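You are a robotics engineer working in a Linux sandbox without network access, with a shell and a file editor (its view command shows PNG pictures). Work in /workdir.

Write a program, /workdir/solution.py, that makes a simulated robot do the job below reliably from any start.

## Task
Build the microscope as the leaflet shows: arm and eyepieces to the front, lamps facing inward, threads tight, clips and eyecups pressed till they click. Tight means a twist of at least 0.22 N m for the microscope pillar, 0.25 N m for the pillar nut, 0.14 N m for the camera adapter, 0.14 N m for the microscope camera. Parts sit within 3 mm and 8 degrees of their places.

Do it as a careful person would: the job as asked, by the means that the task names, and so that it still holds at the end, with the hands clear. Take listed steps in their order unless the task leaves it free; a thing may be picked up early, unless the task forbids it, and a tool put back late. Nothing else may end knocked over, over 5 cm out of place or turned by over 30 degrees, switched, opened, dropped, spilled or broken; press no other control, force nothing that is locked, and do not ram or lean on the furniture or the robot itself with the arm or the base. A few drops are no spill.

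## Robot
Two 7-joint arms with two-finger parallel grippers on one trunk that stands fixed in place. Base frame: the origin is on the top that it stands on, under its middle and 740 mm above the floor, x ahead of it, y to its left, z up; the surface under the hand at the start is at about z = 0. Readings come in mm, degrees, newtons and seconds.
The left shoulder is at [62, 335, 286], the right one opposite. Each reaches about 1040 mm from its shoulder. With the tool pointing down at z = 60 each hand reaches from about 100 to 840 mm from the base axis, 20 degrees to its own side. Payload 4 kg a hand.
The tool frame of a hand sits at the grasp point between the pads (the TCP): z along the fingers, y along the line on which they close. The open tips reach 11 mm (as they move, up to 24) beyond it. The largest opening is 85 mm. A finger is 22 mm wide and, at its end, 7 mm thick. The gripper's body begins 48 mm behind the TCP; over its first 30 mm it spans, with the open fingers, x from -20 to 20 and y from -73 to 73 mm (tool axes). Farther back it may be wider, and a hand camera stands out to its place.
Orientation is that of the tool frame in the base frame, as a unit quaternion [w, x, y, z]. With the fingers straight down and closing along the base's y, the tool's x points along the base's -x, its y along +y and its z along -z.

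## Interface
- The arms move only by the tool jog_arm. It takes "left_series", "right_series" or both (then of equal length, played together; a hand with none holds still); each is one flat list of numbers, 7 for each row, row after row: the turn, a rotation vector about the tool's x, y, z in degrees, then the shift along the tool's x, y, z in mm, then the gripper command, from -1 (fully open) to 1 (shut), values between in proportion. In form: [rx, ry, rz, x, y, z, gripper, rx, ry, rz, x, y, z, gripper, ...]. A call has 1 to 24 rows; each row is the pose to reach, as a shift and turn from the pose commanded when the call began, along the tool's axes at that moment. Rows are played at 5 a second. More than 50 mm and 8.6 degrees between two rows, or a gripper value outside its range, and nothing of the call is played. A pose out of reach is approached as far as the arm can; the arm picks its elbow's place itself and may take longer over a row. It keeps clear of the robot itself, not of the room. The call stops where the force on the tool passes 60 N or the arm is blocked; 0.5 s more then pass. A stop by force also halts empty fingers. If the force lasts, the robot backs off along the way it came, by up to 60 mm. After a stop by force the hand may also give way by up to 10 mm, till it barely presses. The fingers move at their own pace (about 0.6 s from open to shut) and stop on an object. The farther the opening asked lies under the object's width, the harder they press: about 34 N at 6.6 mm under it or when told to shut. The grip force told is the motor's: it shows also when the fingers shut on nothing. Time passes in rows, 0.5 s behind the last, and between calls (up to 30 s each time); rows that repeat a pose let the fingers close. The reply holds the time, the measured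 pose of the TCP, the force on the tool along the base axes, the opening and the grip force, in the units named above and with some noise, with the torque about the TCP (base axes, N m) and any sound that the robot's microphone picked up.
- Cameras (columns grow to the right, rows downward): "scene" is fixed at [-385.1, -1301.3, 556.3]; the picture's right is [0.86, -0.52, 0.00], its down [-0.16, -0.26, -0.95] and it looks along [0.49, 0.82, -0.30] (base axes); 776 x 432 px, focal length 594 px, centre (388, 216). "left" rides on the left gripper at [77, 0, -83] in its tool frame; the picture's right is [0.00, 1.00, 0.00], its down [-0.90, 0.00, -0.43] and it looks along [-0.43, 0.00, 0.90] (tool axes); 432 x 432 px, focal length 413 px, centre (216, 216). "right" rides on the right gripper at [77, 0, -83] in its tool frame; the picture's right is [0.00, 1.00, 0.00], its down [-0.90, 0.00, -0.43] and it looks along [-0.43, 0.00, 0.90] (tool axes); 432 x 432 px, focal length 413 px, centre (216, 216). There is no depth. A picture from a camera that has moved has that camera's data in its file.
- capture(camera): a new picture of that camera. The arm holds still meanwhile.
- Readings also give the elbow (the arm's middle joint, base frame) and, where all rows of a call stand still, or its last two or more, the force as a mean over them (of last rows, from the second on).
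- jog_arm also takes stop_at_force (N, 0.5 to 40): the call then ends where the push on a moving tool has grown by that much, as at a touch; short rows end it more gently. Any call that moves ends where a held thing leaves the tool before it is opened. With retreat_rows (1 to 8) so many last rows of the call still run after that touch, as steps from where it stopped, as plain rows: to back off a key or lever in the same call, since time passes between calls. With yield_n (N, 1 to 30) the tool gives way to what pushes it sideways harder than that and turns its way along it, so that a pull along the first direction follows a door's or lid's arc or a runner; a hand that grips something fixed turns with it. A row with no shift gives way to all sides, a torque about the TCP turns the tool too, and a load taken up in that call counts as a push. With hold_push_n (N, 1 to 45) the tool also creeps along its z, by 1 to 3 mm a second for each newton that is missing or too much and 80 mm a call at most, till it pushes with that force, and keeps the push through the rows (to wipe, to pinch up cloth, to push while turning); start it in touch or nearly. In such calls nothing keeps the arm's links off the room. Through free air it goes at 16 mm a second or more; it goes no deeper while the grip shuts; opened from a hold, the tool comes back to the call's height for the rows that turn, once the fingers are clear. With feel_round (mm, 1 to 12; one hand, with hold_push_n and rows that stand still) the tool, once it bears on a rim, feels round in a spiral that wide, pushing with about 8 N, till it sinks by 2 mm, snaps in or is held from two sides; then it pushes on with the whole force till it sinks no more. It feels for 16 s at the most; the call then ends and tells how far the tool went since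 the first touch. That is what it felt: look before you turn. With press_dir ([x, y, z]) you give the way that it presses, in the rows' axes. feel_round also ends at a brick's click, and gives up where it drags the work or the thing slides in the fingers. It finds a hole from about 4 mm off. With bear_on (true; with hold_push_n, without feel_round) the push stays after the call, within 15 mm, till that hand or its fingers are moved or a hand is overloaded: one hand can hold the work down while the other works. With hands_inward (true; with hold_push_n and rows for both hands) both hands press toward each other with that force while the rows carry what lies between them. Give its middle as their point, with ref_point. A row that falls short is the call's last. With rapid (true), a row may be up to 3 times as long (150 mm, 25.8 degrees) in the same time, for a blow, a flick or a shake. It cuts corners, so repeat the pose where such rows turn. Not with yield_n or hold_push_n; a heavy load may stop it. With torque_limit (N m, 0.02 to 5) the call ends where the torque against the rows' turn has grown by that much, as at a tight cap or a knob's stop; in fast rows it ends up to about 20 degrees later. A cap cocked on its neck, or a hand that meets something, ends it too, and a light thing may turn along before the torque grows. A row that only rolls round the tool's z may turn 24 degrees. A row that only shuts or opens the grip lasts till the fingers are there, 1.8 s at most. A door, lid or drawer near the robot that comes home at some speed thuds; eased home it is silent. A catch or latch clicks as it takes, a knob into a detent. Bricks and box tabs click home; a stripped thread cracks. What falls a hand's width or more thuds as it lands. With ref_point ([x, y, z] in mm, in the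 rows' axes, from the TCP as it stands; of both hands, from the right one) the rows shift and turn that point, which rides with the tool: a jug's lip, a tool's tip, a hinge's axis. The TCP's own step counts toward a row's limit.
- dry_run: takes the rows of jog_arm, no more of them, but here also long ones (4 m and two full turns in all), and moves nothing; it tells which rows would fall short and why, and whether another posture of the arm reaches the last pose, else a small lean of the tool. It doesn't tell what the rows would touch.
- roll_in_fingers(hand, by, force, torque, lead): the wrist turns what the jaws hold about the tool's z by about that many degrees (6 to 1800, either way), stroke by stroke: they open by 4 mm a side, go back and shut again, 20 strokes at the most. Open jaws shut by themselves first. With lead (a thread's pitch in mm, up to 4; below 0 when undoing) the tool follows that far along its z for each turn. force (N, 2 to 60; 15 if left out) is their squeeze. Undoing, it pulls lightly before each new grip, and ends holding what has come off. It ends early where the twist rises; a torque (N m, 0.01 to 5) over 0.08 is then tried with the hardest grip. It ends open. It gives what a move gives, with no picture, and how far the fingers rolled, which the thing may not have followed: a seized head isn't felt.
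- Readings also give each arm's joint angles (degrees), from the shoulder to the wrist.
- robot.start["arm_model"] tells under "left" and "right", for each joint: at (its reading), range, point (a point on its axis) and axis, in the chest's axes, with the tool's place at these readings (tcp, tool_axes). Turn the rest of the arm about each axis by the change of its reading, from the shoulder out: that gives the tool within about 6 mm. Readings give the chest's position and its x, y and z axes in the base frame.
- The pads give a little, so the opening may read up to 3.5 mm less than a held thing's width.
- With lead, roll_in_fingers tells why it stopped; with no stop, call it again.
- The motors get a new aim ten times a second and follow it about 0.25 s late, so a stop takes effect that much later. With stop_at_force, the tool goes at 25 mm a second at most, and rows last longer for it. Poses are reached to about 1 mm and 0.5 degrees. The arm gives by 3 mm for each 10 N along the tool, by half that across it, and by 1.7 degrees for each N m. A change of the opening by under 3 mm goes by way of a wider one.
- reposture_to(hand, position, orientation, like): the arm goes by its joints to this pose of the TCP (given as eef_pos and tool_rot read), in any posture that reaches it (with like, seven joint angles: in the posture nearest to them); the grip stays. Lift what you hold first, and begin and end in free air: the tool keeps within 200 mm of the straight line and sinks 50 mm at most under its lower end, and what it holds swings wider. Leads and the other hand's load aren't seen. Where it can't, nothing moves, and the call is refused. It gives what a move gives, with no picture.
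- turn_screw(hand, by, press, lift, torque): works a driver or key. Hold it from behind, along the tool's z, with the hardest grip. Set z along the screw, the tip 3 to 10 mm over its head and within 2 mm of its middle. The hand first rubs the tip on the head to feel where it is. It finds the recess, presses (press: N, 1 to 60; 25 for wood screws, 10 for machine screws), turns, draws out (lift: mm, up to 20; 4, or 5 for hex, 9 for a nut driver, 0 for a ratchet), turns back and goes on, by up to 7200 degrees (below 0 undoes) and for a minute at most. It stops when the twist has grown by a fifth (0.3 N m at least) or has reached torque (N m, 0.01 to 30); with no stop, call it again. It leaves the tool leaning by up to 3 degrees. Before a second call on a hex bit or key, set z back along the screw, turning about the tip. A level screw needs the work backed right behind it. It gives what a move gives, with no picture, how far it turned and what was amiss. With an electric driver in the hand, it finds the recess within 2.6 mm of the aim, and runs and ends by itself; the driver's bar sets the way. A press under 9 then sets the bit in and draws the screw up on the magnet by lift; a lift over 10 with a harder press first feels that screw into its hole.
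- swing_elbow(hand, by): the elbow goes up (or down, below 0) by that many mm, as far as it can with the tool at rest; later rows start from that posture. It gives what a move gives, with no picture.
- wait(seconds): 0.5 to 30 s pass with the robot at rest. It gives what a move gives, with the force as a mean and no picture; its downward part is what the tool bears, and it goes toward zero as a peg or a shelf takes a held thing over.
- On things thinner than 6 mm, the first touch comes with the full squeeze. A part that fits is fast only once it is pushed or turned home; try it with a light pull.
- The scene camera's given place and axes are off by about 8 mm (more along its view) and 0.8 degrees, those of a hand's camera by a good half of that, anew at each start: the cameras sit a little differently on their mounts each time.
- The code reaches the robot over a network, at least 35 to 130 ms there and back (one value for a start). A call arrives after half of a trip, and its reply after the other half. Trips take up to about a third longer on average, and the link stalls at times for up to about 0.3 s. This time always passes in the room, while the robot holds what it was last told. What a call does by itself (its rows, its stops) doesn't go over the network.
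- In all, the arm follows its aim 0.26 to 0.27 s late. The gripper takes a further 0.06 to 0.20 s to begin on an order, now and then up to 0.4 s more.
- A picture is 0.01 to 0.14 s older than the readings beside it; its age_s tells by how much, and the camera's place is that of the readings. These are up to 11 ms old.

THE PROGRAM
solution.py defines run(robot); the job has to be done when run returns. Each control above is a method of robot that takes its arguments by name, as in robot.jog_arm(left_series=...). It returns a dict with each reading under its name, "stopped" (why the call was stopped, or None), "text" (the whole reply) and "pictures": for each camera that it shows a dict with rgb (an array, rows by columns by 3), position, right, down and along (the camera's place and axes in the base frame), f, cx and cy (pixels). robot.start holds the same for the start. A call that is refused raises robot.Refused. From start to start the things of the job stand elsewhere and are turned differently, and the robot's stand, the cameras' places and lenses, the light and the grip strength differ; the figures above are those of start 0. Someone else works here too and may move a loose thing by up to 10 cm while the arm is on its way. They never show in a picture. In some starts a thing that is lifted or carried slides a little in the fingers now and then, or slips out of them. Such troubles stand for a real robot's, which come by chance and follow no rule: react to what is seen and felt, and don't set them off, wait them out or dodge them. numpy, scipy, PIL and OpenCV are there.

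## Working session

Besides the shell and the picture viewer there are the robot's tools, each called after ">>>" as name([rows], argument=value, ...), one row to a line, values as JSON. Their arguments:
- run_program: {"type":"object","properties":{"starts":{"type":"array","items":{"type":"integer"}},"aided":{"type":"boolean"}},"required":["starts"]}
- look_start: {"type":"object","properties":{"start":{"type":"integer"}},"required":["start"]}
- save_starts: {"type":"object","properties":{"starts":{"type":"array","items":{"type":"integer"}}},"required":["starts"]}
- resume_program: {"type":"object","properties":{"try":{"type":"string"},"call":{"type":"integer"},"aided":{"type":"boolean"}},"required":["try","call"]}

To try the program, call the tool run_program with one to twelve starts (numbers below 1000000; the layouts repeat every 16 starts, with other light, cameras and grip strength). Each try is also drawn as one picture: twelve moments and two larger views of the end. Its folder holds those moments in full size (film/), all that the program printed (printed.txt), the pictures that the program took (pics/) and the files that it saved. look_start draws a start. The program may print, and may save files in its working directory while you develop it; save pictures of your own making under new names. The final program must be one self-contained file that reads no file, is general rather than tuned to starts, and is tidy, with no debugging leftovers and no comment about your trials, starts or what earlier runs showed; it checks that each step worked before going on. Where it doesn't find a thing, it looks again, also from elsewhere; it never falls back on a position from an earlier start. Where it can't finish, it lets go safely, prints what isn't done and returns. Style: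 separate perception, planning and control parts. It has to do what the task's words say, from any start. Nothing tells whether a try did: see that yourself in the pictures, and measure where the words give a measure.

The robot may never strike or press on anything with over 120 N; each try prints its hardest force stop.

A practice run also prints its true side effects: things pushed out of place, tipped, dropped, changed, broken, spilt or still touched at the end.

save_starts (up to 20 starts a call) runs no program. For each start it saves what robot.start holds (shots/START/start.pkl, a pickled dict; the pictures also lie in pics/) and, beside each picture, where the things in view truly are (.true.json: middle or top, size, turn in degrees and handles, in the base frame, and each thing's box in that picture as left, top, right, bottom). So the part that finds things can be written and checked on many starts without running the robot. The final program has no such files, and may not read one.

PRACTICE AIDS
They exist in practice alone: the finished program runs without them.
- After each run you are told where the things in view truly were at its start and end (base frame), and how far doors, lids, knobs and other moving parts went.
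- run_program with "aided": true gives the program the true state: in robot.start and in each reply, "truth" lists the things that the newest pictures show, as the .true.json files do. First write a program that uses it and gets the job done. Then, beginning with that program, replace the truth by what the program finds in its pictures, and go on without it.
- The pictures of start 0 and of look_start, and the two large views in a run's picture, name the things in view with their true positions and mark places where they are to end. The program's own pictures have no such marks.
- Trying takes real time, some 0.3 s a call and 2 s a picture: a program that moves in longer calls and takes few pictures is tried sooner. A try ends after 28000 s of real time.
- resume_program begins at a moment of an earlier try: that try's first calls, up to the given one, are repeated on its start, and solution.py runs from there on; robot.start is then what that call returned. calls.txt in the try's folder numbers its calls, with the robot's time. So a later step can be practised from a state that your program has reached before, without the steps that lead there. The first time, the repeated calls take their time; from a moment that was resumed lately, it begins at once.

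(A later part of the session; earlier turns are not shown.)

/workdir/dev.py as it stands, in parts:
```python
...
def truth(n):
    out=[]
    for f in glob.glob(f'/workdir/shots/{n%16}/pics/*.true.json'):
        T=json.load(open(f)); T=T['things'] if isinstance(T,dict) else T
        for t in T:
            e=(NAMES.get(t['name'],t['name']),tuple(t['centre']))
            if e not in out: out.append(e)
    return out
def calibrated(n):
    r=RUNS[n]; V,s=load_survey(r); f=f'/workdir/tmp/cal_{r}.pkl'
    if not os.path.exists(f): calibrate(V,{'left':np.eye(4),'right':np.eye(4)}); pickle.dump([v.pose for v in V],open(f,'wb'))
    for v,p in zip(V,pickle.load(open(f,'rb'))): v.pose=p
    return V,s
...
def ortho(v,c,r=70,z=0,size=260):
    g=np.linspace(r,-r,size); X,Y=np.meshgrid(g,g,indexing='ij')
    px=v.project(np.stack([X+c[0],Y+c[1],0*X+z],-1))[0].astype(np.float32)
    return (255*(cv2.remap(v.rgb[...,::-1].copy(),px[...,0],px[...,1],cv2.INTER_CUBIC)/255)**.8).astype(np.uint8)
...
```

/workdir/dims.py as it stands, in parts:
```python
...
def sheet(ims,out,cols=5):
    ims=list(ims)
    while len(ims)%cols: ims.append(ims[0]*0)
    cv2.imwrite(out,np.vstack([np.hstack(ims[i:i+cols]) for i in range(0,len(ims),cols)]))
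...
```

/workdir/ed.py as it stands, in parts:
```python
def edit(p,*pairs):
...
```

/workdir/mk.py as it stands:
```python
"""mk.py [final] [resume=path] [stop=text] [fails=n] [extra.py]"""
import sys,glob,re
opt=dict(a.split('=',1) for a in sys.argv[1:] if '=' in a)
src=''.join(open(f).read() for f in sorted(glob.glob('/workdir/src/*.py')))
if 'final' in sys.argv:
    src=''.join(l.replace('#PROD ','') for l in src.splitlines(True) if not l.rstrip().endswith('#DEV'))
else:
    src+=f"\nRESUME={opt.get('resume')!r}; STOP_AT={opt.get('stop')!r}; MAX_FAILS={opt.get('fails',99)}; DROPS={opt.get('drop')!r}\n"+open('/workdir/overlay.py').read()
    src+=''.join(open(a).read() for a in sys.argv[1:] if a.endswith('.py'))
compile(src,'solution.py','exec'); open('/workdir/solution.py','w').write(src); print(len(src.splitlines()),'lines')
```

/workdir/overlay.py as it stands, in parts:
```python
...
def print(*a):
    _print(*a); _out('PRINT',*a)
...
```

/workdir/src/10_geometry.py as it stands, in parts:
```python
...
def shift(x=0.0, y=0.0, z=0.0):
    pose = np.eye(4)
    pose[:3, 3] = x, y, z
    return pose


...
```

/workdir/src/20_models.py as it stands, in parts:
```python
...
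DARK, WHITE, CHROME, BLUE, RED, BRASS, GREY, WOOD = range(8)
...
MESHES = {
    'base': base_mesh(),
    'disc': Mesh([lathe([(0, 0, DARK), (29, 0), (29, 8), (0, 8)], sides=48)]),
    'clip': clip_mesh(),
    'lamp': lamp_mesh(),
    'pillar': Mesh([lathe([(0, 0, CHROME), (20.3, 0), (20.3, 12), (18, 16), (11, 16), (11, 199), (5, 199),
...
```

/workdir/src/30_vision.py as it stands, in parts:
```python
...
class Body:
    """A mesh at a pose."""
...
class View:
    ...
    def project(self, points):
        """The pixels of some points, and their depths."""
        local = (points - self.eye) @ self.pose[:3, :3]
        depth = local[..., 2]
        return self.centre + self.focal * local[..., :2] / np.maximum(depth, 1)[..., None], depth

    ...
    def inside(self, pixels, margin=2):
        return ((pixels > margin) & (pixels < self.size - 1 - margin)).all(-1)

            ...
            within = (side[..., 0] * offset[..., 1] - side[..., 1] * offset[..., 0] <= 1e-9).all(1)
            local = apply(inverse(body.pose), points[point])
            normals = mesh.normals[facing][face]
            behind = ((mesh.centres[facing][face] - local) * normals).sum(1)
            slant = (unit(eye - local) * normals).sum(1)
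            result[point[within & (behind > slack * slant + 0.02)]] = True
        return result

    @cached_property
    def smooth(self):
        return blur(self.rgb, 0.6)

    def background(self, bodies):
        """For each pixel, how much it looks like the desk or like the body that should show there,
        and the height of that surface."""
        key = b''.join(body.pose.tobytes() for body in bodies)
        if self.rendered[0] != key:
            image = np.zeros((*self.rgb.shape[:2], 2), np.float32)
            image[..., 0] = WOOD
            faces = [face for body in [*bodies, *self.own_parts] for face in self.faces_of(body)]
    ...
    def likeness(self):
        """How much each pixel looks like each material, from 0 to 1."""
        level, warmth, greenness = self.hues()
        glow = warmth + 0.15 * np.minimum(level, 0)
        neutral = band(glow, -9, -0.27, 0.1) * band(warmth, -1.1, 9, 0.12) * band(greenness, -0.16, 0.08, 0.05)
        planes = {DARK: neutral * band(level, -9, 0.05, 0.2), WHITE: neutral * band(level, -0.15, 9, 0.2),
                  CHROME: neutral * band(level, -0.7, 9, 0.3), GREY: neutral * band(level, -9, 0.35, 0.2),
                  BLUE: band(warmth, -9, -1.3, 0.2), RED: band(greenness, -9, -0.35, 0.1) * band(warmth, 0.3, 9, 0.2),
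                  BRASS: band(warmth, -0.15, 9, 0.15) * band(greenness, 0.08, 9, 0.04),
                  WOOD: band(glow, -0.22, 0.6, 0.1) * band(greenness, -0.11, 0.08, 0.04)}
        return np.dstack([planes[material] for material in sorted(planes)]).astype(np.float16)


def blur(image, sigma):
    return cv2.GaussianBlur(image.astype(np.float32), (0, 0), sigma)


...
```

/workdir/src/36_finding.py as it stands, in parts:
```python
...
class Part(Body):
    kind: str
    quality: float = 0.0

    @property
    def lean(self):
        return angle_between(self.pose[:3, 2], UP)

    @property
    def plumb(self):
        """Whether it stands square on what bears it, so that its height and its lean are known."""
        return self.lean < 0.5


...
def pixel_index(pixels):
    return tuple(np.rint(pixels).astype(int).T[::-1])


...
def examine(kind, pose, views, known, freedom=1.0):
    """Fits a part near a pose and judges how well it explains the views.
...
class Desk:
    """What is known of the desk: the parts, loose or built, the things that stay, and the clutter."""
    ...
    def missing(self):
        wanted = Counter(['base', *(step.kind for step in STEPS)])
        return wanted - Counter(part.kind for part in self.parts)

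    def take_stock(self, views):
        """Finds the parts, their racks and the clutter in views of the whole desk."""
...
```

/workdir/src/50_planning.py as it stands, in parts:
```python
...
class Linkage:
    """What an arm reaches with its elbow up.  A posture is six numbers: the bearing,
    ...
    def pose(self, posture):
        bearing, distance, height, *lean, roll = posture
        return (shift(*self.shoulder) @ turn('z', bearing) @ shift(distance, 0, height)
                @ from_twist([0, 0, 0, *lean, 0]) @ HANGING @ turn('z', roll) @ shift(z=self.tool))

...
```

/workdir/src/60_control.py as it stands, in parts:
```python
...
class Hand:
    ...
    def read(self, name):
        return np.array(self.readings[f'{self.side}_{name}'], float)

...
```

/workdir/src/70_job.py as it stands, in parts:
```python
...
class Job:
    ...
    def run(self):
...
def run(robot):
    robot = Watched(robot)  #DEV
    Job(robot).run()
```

```bash
cd /workdir && grep -E '^[0-9]{2}:|Mem' tmp/ps.log | paste - - | awk '{print $1,$4,$5}' | head -30; for d in runs/030_*; do echo $d $(ls $d); tail -n 2 $d/log.txt 2>/dev/null | cut -c1-200; done; dmesg 2>/dev/null | tail -5
```

```text
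01:10:05 312 3565
01:11:05 280 3757
01:12:05 758 3135
01:13:05 946 2934
01:14:06 2948 902
01:15:06 3511 356
01:26:57 3735 323
01:29:05 2695 1358
01:30:05 1263 2790
01:31:05 325 3714
01:32:05 288 3775
runs/030_start32 log.txt pics printed.txt solution.py
  92    139 mount left [-3.75  3.19  2.1  -0.22 -0.81  0.29]
  92    139 mount right [2.86 1.63 1.53 0.22 0.84 0.55]
runs/030_start33 log.txt pics printed.txt solution.py
  93    147 mount left [ 2.06  3.   -3.34  0.06 -0.3   0.11]
  93    147 mount right [ 4.87 -1.92 -5.67  0.12 -0.67  0.35]
runs/030_start35 log.txt pics printed.txt solution.py
  95    143 mount left [ 4.06 -3.13  2.45  0.44 -0.06 -0.18]
  95    143 mount right [-1.17  3.35 -4.27 -0.2   0.29  0.04]
runs/030_start37 log.txt pics printed.txt solution.py
  95    139 mount left [-3.22 -3.32 -4.4   0.13 -0.17 -0.1 ]
  95    139 mount right [-1.9  -2.8   8.15 -0.27  0.35 -0.1 ]
runs/030_start39 log.txt pics printed.txt solution.py
  98    139 mount left [ 1.11 -0.88  0.93 -0.12  0.01  0.42]
  98    139 mount right [ 1.08  1.84 -6.42  0.14  0.21 -0.33]
runs/030_start40 log.txt pics printed.txt solution.py
  97    147 mount left [ 0.04 -3.02  0.25 -0.01  0.04  0.06]
  97    147 mount right [-5.58 -2.42  4.11  0.24  0.   -0.28]
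runs/030_start41 log.txt pics printed.txt solution.py
  94    139 mount left [-2.3   1.33  6.2  -0.19 -0.13  0.28]
  94    139 mount right [ 1.2   1.42  5.32 -0.39  0.31 -0.1 ]
runs/030_start42 log.txt pics printed.txt solution.py
  96    142 mount left [ 1.62 -0.73 -4.87 -0.29 -0.2   0.16]
  96    142 mount right [-0.06 -1.42 -4.07 -0.38 -0.04 -0.17]
runs/030_start44 log.txt pics printed.txt solution.py
  96    146 mount left [ 0.64  0.55  2.98  0.09 -0.3   0.53]
  96    146 mount right [ 1.52 -0.1   7.1  -0.23 -0.61 -0.06]
runs/030_start45 log.txt pics printed.txt solution.py
  94    133 mount left [ 0.28  2.65  6.41 -0.08 -0.   -0.11]
  94    133 mount right [ 1.63  1.37 -0.71  0.2   0.2  -0.06]
runs/030_start46 log.txt pics printed.txt solution.py
  92    134 mount left [ 6.1   0.05 -1.68 -0.1  -0.09 -0.28]
  92    134 mount right [  0.81   3.04 -12.94   0.19  -0.2   -0.67]
runs/030_start47 log.txt pics printed.txt solution.py
  95    140 mount left [-0.7  -2.3  -7.68 -0.12 -0.32  0.2 ]
  95    140 mount right [ 0.37 -0.44 -5.64 -0.11 -0.73  0.23]
```

```bash
cd /workdir && grep -n "likeness\|\.smooth\|background(" src/*.py | cut -c1-190; python3 - <<'EOF'
exec(open('/workdir/dev.py').read())
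T=truth(12); print([t for t in T if t[0]=='relay'])
V,s=calibrated(12)
c=np.array([t[1] for t in T if t[0]=='relay'][0]) if any(t[0]=='relay' for t in T) else None
if c is not None:
    b=Body(MESHES['relay'],shift(*c[:2]))
    sheet([ortho(v,c,90,12,300) for v in V if v.inside(v.project(c)[0],5)],cols=5)
    p=examine('relay',b.pose,V,[]); print(p.pose[:3,3],p.quality)
EOF
```

```text
src/30_vision.py:87:    def background(self, bodies):
src/30_vision.py:97:            expected = np.take_along_axis(self.likeness, image[..., :1].astype(int), 2)[..., 0]
src/30_vision.py:98:            self.rendered = key, np.maximum(expected, self.likeness[..., WOOD]), cv2.dilate(image[..., 1], np.ones((5, 5)))
src/30_vision.py:114:        red, green, blue = np.log(self.smooth + 8).transpose(2, 0, 1)
src/30_vision.py:123:    def likeness(self):
src/30_vision.py:189:            self.find_edges(view.smooth)
src/30_vision.py:309:        self.outline.find_edges(view.smooth)
src/34_calibration.py:13:        wood = (blur(view.likeness[..., WOOD], 2 * scale) > 0.6).astype(np.uint8)
src/36_finding.py:36:    """What some views show at each point of a grid over the desk: the mean likeness to each material,
src/36_finding.py:48:            clear, heights = view.background(known)
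src/36_finding.py:49:            likeness = np.dstack([view.likeness[..., :WOOD], np.ones_like(clear), clear]).astype(np.float32)
src/36_finding.py:50:            images.append(((likeness * 255).astype(np.uint8), heights))
src/36_finding.py:176:        likeness = view.likeness[pixel_index(pixels[shown])]
src/36_finding.py:177:        match = likeness[np.arange(len(shown)), materials]
src/36_finding.py:178:        mirrored = np.where(materials == CHROME, likeness[:, WOOD] * (normals[shown, 2] < 0.6), 0)
src/36_finding.py:194:            sums += weights.sum(), weights @ fitness, weights @ view.background(known)[0][pixel_index(beside)]
[('relay', (25.0, -153.0, 13.0))]
[  25.45 -152.23    0.  ] 0.12548263559993428
```

View /workdir/tmp/a.png

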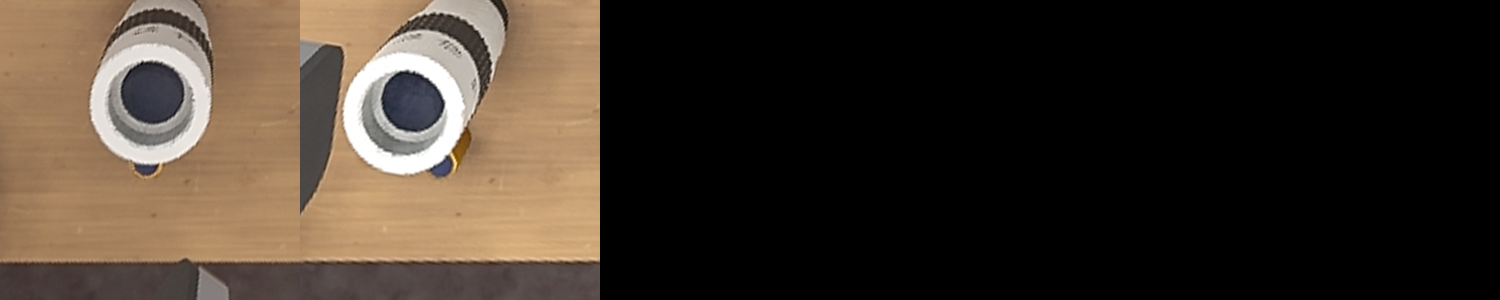

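```bash
cd /workdir && python3 - <<'EOF'
exec(open('/workdir/ed.py').read())
edit('30_vision.py',
("""    @cached_property
    def smooth(self):
        return blur(self.rgb, 0.6)
""","""    @property
    @lru_cache(maxsize=6)
    def smooth(self):
        return blur(self.rgb, 0.6)
"""),
("""            self.rendered = key, np.maximum(expected, self.likeness[..., WOOD]), cv2.dilate(image[..., 1], np.ones((5, 5)))""",
"""            heights = cv2.dilate(image[..., 1], np.ones((5, 5))).astype(np.int16)
            self.rendered = key, np.maximum(expected, self.likeness[..., WOOD]), heights"""),
("each material, from 0 to 1.","each material, from 0 to 255."),
("return np.dstack([planes[material] for material in sorted(planes)]).astype(np.float16)","return np.dstack([(255 * planes[material]).astype(np.uint8) for material in sorted(planes)])"))
edit('34_calibration.py',("2 * scale) > 0.6)","2 * scale) > 150)"))
edit('36_finding.py',
("""            likeness = np.dstack([view.likeness[..., :WOOD], np.ones_like(clear), clear]).astype(np.float32)
            images.append(((likeness * 255).astype(np.uint8), heights))""",
"""            images.append((np.dstack([view.likeness[..., :WOOD], np.full_like(clear, 255), clear]), heights))"""),
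("likeness = view.likeness[pixel_index(pixels[shown])]","likeness = view.likeness[pixel_index(pixels[shown])] / 255"),
("weights @ view.background(known)[0][pixel_index(beside)]","weights @ view.background(known)[0][pixel_index(beside)] / 255"))
EOF
cat > tmp/prof.py <<'EOF'
exec(open('/workdir/dev.py').read())
import cProfile,pstats
V,s=calibrated(int(sys.argv[1]))
D=Desk([Linkage(s,k).shoulder for k in('left','right')])
cProfile.run('D.take_stock(V)','tmp/prof'); pstats.Stats('tmp/prof').sort_stats('tottime').print_stats(14); print(D.missing())
EOF
export OMP_NUM_THREADS=1; (python3 tmp/mem.py 13 > tmp/o1 & python3 tmp/prof.py 3 > tmp/o2; wait); cat tmp/o1; cut -c1-150 tmp/o2
```

```text
start peak 10 now 10 cpu 0.0
np cv peak 42 now 43 cpu 0.3
scipy peak 77 now 77 cpu 0.7
src peak 83 now 83 cpu 0.9
views 21 peak 97 now 97 cpu 1.1
cal peak 181 now 181 cpu 6.0
stock peak 290 now 200 cpu 166.5
Counter()
Tue Dec 22 01:40:43 2026    tmp/prof

         3914582 function calls (3914508 primitive calls) in 78.202 seconds

   Ordered by: internal time
   List reduced from 358 to 14 due to restriction <14>

   ncalls  tottime  percall  cumtime  percall filename:lineno(function)
     3654    9.934    0.003    9.934    0.003 {warpPerspective}
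     1823    8.285    0.005    8.694    0.005 /workdir/src/36_finding.py:86(mean_over)
     3654    7.020    0.002    7.020    0.002 {copyTo}
        3    6.282    2.094   29.216    9.739 /workdir/src/36_finding.py:41(__init__)
      185    5.770    0.031    7.830    0.042 /workdir/src/30_vision.py:274(search_twist)
     5880    4.971    0.001   14.166    0.002 /workdir/src/30_vision.py:56(hidden)
   257266    4.471    0.000    4.471    0.000 {method 'reduce' of 'numpy.ufunc' objects}
       21    3.501    0.167   13.748    0.655 /workdir/src/36_finding.py:97(candidates)
   114576    2.250    0.000    2.332    0.000 /workdir/src/10_geometry.py:35(apply)
      238    1.976    0.008    1.976    0.008 {GaussianBlur}
    32998    1.824    0.000    1.861    0.000 /workdir/src/30_vision.py:39(project)
     2108    1.702    0.001    4.433    0.002 /workdir/src/30_vision.py:193(find_edges)
     2108    1.278    0.001   18.164    0.009 /workdir/src/30_vision.py:157(__init__)
     6324    0.916    0.000    0.916    0.000 {remap}


Counter()
```

```bash
cd /workdir && cat >> overlay.py <<'EOF'
import fcntl as _fc
def _locked(f):
    def g(*a,**k):
        while True:
            for i in range(3):
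                h=open('/tmp/stock%d.lock'%i,'w')
                try: _fc.flock(h,_fc.LOCK_EX|_fc.LOCK_NB)
                except OSError: h.close(); continue
                try: return f(*a,**k)
                finally: h.close()
            import select; select.select([],[],[],2)
    return g
Desk.take_stock=_locked(Desk.take_stock)
cv2.setNumThreads(1)
EOF
python3 mk.py fails=14; pgrep -f ps.log | head -2; tail -3 tmp/ps.log | cut -c1-100
```

```text
2933 lines
root        48  2.4  0.0      0     0 ?        S    00:51   1:14 [kswapd0]
```

>>> run_program(starts=[51,55,58,60])

```text
start 51: the program ran to its end; ended at 3312 s after 2109 calls; force stops 0; side effects: none; picture: runs/032_start51/film.png
truly, at the start (base frame, mm): microscope base middle [338.0, -516.0, 21.0], turned -90.0 degrees; stage disc middle [206.0, -179.0, 16.0], turned -98.0 degrees; side lamp middle [333.0, -199.0, 45.0], turned -91.0 degrees; side lamp middle [403.0, -200.0, 45.0], turned -91.0 degrees; riser sleeve middle [490.0, -551.0, 52.0], turned -101.0 degrees; focus arm middle [408.0, -355.0, 30.0], turned -89.0 degrees; pillar collar middle [517.0, -145.0, 10.0], turned -68.0 degrees; zoom body middle [109.0, -516.0, 50.0], turned 64.0 degrees; viewing head middle [96.0, -764.0, 40.0], turned -37.0 degrees; relay lens middle [202.0, -518.0, 13.0], turned 69.0 degrees; eyepiece middle [189.0, -593.0, 26.0], turned -74.0 degrees; eyepiece middle [195.0, -735.0, 26.0], turned -103.0 degrees; stage clip middle [199.0, -247.0, 17.0], turned -98.0 degrees; stage clip middle [193.0, -289.0, 17.0], turned -98.0 degrees; microscope pillar middle [579.0, -401.0, 106.0], turned 158.0 degrees; pillar nut middle [205.0, -383.0, 10.0], turned 96.0 degrees
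truly, at the end (base frame, mm): microscope base middle [338.0, -516.0, 21.0], turned -90.0 degrees; stage disc middle [318.0, -515.0, 24.0], turned 142.0 degrees; side lamp middle [318.0, -572.0, 61.0], turned 90.0 degrees; side lamp middle [318.0, -460.0, 61.0], turned -90.0 degrees; riser sleeve middle [413.0, -516.0, 88.0], turned -107.0 degrees; focus arm middle [362.0, -511.0, 170.0], turned -96.0 degrees; pillar collar middle [413.0, -516.0, 210.0], turned -75.0 degrees; zoom body middle [109.0, -516.0, 50.0], turned 64.0 degrees; viewing head middle [96.0, -764.0, 40.0], turned -37.0 degrees; relay lens middle [202.0, -518.0, 13.0], turned 69.0 degrees; eyepiece middle [189.0, -593.0, 26.0], turned -74.0 degrees; eyepiece middle [195.0, -735.0, 26.0], turned -103.0 degrees; stage clip middle [346.0, -494.0, 31.0], turned -90.0 degrees; stage clip middle [346.0, -538.0, 31.0], turned -90.0 degrees; microscope pillar middle [413.0, -516.0, 126.0], turned 172.0 degrees; pillar nut middle [413.0, -516.0, 230.0], turned 56.0 degrees
Trying to fit the pillar nut: the nut has not stayed in its seat.
Trying to fit the pillar nut: the nut is not to be seen.
Trying to fit the pillar nut: the nut is not to be seen.
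Trying to fit the pillar nut: the nut is not to be seen.
Trying to fit the pillar nut: the nut is not to be seen.
Trying to fit the pillar nut: the nut is not to be seen.
Trying to fit the pillar nut: the nut is not to be seen.
Trying to fit the pillar nut: the nut is not to be seen.
Trying to fit the pillar nut: the nut is not to be seen.
Trying to fit the pillar nut: the nut is not to be seen.
Giving up: could not fit the pillar nut.
Not done: fit the pillar nut, fit the zoom body, fit the viewing head, straighten the viewing head, fit the relay lens, fit the camera adapter, fit the camera, turn the head to the front after the camera, fit the first eyepiece, fit the second eyepiece, fit the first eyecup, fit the second eyecup, turn the head to the front after the second eyecup, make sure that the pillar and its nut are tight.

start 55: the program ran to its end; ended at 811 s after 495 calls; force stops 0; side effects: wj lamp is still touched; picture: runs/032_start55/film.png
truly, at the start (base frame, mm): microscope base middle [288.0, -416.0, 21.0], turned -90.0 degrees; stage disc middle [89.0, -106.0, 16.0], turned -63.0 degrees; side lamp middle [363.0, -142.0, 45.0], turned -90.0 degrees; side lamp middle [433.0, -142.0, 45.0], turned -90.0 degrees; riser sleeve middle [433.0, -472.0, 52.0], turned -81.0 degrees; focus arm middle [355.0, -252.0, 30.0], turned -88.0 degrees; pillar collar middle [547.0, -88.0, 10.0], turned -93.0 degrees; zoom body middle [377.0, -774.0, 50.0], turned -39.0 degrees; viewing head middle [300.0, -575.0, 40.0], turned -85.0 degrees; relay lens middle [422.0, -685.0, 13.0], turned -124.0 degrees; eyepiece middle [183.0, -542.0, 26.0], turned -114.0 degrees; eyepiece middle [188.0, -652.0, 26.0], turned -61.0 degrees; stage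 clip middle [177.0, -232.0, 5.0], turned 68.0 degrees; microscope pillar middle [447.0, -362.0, 106.0], turned -82.0 degrees; pillar nut middle [522.0, -168.0, 10.0], turned -157.0 degrees; camera adapter middle [35.0, -480.0, 22.0], turned -13.0 degrees
truly, at the end (base frame, mm): microscope base middle [288.0, -416.0, 21.0], turned -90.0 degrees; stage disc middle [268.0, -417.0, 24.0], turned -19.0 degrees; side lamp middle [268.0, -359.0, 62.0], turned -90.0 degrees; side lamp middle [128.0, -714.0, 320.0], turned 99.0 degrees; riser sleeve middle [433.0, -472.0, 52.0], turned -81.0 degrees; focus arm middle [355.0, -252.0, 30.0], turned -88.0 degrees; pillar collar middle [547.0, -88.0, 10.0], turned -93.0 degrees; zoom body middle [377.0, -774.0, 50.0], turned -39.0 degrees; viewing head middle [300.0, -575.0, 40.0], turned -85.0 degrees; relay lens middle [422.0, -685.0, 13.0], turned -124.0 degrees; eyepiece middle [183.0, -542.0, 26.0], turned -114.0 degrees; eyepiece middle [188.0, -652.0, 26.0], turned -61.0 degrees; stage clip middle [296.0, -394.0, 31.0], turned -90.0 degrees; stage clip middle [296.0, -438.0, 31.0], turned -90.0 degrees; microscope pillar middle [447.0, -362.0, 106.0], turned -82.0 degrees; pillar nut middle [522.0, -168.0, 10.0], turned -157.0 degrees
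Trying to fit the second clip: no hand can bring the clip to its place.
The lamp has slid in the fingers by 11 mm and 16 degrees.
Trying to fit the second lamp: the lamp sits badly in the fingers.
Trying to fit the second lamp: there is no free place for the lamp.
Trying to fit the second lamp: there is no free place for the lamp.
Trying to fit the second lamp: there is no free place for the lamp.
Trying to fit the second lamp: there is no free place for the lamp.
Trying to fit the second lamp: there is no free place for the lamp.
Trying to fit the second lamp: there is no free place for the lamp.
Trying to fit the second lamp: there is no free place for the lamp.
Trying to fit the second lamp: there is no free place for the lamp.
Trying to fit the second lamp: there is no free place for the lamp.
Giving up: could not fit the second lamp.
Clearing away: there is no free place for the lamp.
Not done: fit the second lamp, fit the pillar, tighten the pillar, fit the riser sleeve, fit the focus arm, straighten the focus arm, fit the collar, fit the pillar nut, fit the zoom body, fit the viewing head, straighten the viewing head, fit the relay lens, fit the camera adapter, fit the camera, turn the head to the front after the camera, fit the first eyepiece, fit the second eyepiece, fit the first eyecup, fit the second eyecup, turn the head to the front after the second eyecup, make sure that the pillar and its nut are tight.

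start 58: the program ran to its end; ended at 2884 s after 2021 calls; force stops 0; side effects: none; picture: runs/032_start58/film.png
truly, at the start (base frame, mm): microscope base middle [310.0, -415.0, 21.0], turned -93.0 degrees; stage disc middle [234.0, -108.0, 16.0], turned -64.0 degrees; side lamp middle [406.0, -134.0, 13.0], turned 121.0 degrees; side lamp middle [463.0, -101.0, 45.0], turned -63.0 degrees; riser sleeve middle [472.0, -381.0, 52.0], turned -1.0 degrees; focus arm middle [418.0, -251.0, 30.0], turned -90.0 degrees; pillar collar middle [558.0, -289.0, 10.0], turned 50.0 degrees; zoom body middle [482.0, -666.0, 50.0], turned 100.0 degrees; viewing head middle [355.0, -576.0, 40.0], turned -89.0 degrees; relay lens middle [258.0, -628.0, 13.0], turned 166.0 degrees; eyepiece middle [219.0, -553.0, 26.0], turned -72.0 degrees; eyepiece middle [183.0, -693.0, 26.0], turned -61.0 degrees; stage clip middle [265.0, -168.0, 17.0], turned -64.0 degrees; stage clip middle [283.0, -206.0, 17.0], turned -64.0 degrees; microscope pillar middle [469.0, -502.0, 106.0], turned -59.0 degrees; pillar nut middle [566.0, -136.0, 10.0], turned -135.0 degrees
truly, at the end (base frame, mm): microscope base middle [310.0, -415.0, 21.0], turned -93.0 degrees; stage disc middle [291.0, -414.0, 24.0], turned -82.0 degrees; side lamp middle [287.0, -470.0, 61.0], turned 87.0 degrees; side lamp middle [294.0, -358.0, 61.0], turned -93.0 degrees; riser sleeve middle [386.0, -420.0, 88.0], turned -13.0 degrees; focus arm middle [335.0, -410.0, 170.0], turned -101.0 degrees; pillar collar middle [386.0, -420.0, 210.0], turned -7.0 degrees; zoom body middle [121.0, -531.0, 50.0], turned 161.0 degrees; viewing head middle [355.0, -576.0, 40.0], turned -89.0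 degrees; relay lens middle [258.0, -628.0, 13.0], turned 166.0 degrees; eyepiece middle [219.0, -553.0, 26.0], turned -72.0 degrees; eyepiece middle [183.0, -693.0, 26.0], turned -61.0 degrees; stage clip middle [320.0, -394.0, 31.0], turned -94.0 degrees; stage clip middle [317.0, -438.0, 31.0], turned -93.0 degrees; microscope pillar middle [385.0, -420.0, 126.0], turned 28.0 degrees; pillar nut middle [385.0, -420.0, 230.0], turned -178.0 degrees
The lamp has slid in the fingers by 5 mm and 5 degrees.
The zoom has slid in the fingers by 4 mm and 0 degrees.
Trying to fit the zoom body: the zoom does not find its opening.
The zoom has slid in the fingers by 2 mm and 0 degrees.
Trying to fit the zoom body: the zoom does not find its opening.
Trying to fit the zoom body: the zoom does not find its opening.
Trying to fit the zoom body: the base is not where it was.
Trying to fit the zoom body: the base is not where it was.
Trying to fit the zoom body: the base is not where it was.
Trying to fit the zoom body: the base is not where it was.
Trying to fit the zoom body: the zoom is not to be seen.
Trying to fit the zoom body: the zoom is not to be seen.
Trying to fit the zoom body: the zoom is not to be seen.
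Giving up: could not fit the zoom body.
Not done: fit the zoom body, fit the viewing head, straighten the viewing head, fit the relay lens, fit the camera adapter, fit the camera, turn the head to the front after the camera, fit the first eyepiece, fit the second eyepiece, fit the first eyecup, fit the second eyecup, turn the head to the front after the second eyecup, make sure that the pillar and its nut are tight.

start 60: the program ran to its end; ended at 2536 s after 1387 calls; force stops 0; side effects: none; picture: runs/032_start60/film.png
truly, at the start (base frame, mm): microscope base middle [319.0, -21.0, 21.0], turned -90.0 degrees; stage disc middle [205.0, 230.0, 16.0], turned -79.0 degrees; side lamp middle [401.0, 261.0, 45.0], turned -88.0 degrees; side lamp middle [413.0, 300.0, 13.0], turned -134.0 degrees; riser sleeve middle [468.0, -116.0, 52.0], turned -150.0 degrees; focus arm middle [386.0, 140.0, 30.0], turned -95.0 degrees; pillar collar middle [325.0, 265.0, 10.0], turned 157.0 degrees; viewing head middle [381.0, -175.0, 40.0], turned -89.0 degrees; eyepiece middle [204.0, -206.0, 26.0], turned -59.0 degrees; eyepiece middle [261.0, -274.0, 26.0], turned -177.0 degrees; stage clip middle [219.0, 164.0, 17.0], turned -79.0 degrees; stage clip middle [241.0, 85.0, 5.0], turned -157.0 degrees; microscope pillar middle [463.0, 40.0, 106.0], turned -87.0 degrees; pillar nut middle [618.0, 271.0, 10.0], turned 129.0 degrees; camera adapter middle [471.0, -224.0, 22.0], turned 49.0 degrees; microscope camera middle [370.0, -352.0, 23.0], turned -88.0 degrees
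truly, at the end (base frame, mm): microscope base middle [319.0, -21.0, 21.0], turned -90.0 degrees; stage disc middle [299.0, -21.0, 24.0], turned -108.0 degrees; side lamp middle [299.0, 36.0, 61.0], turned -90.0 degrees; side lamp middle [412.0, 300.0, 12.0], turned -134.0 degrees; riser sleeve middle [468.0, -116.0, 52.0], turned -150.0 degrees; focus arm middle [386.0, 140.0, 30.0], turned -95.0 degrees; pillar collar middle [325.0, 265.0, 10.0], turned 157.0 degrees; zoom body middle [98.0, -162.0, 50.0], turned -105.0 degrees; viewing head middle [381.0, -175.0, 40.0], turned -89.0 degrees; relay lens middle [25.0, -153.0, 13.0], turned 26.0 degrees; eyepiece middle [204.0, -206.0, 26.0], turned -59.0 degrees; eyepiece middle [261.0, -274.0, 26.0], turned -177.0 degrees; stage clip middle [327.0, -42.0, 31.0], turned -91.0 degrees; stage clip middle [241.0, 85.0, 5.0], turned -157.0 degrees; microscope pillar middle [463.0, 40.0, 106.0], turned -87.0 degrees; pillar nut middle [618.0, 271.0, 10.0], turned 129.0 degrees
Trying to fit the stage disc: the disc has slipped out of the fingers.
Trying to fit the second clip: the clip is not where it seemed to be.
Trying to fit the second lamp: the lamp is not where it seemed to be.
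Trying to fit the second lamp: the lamp is not to be seen.
Trying to fit the second lamp: the lamp is not to be seen.
Trying to fit the second lamp: the lamp is not to be seen.
Trying to fit the second lamp: the lamp is not to be seen.
Trying to fit the second lamp: the lamp is not to be seen.
Trying to fit the second lamp: the lamp is not to be seen.
Trying to fit the second lamp: the lamp is not to be seen.
Trying to fit the second lamp: the lamp is not to be seen.
Trying to fit the second lamp: the lamp is not to be seen.
Giving up: could not fit the second lamp.
Not done: fit the second lamp, fit the pillar, tighten the pillar, fit the riser sleeve, fit the focus arm, straighten the focus arm, fit the collar, fit the pillar nut, fit the zoom body, fit the viewing head, straighten the viewing head, fit the relay lens, fit the camera adapter, fit the camera, turn the head to the front after the camera, fit the first eyepiece, fit the second eyepiece, fit the first eyecup, fit the second eyecup, turn the head to the front after the second eyecup, make sure that the pillar and its nut are tight.
```

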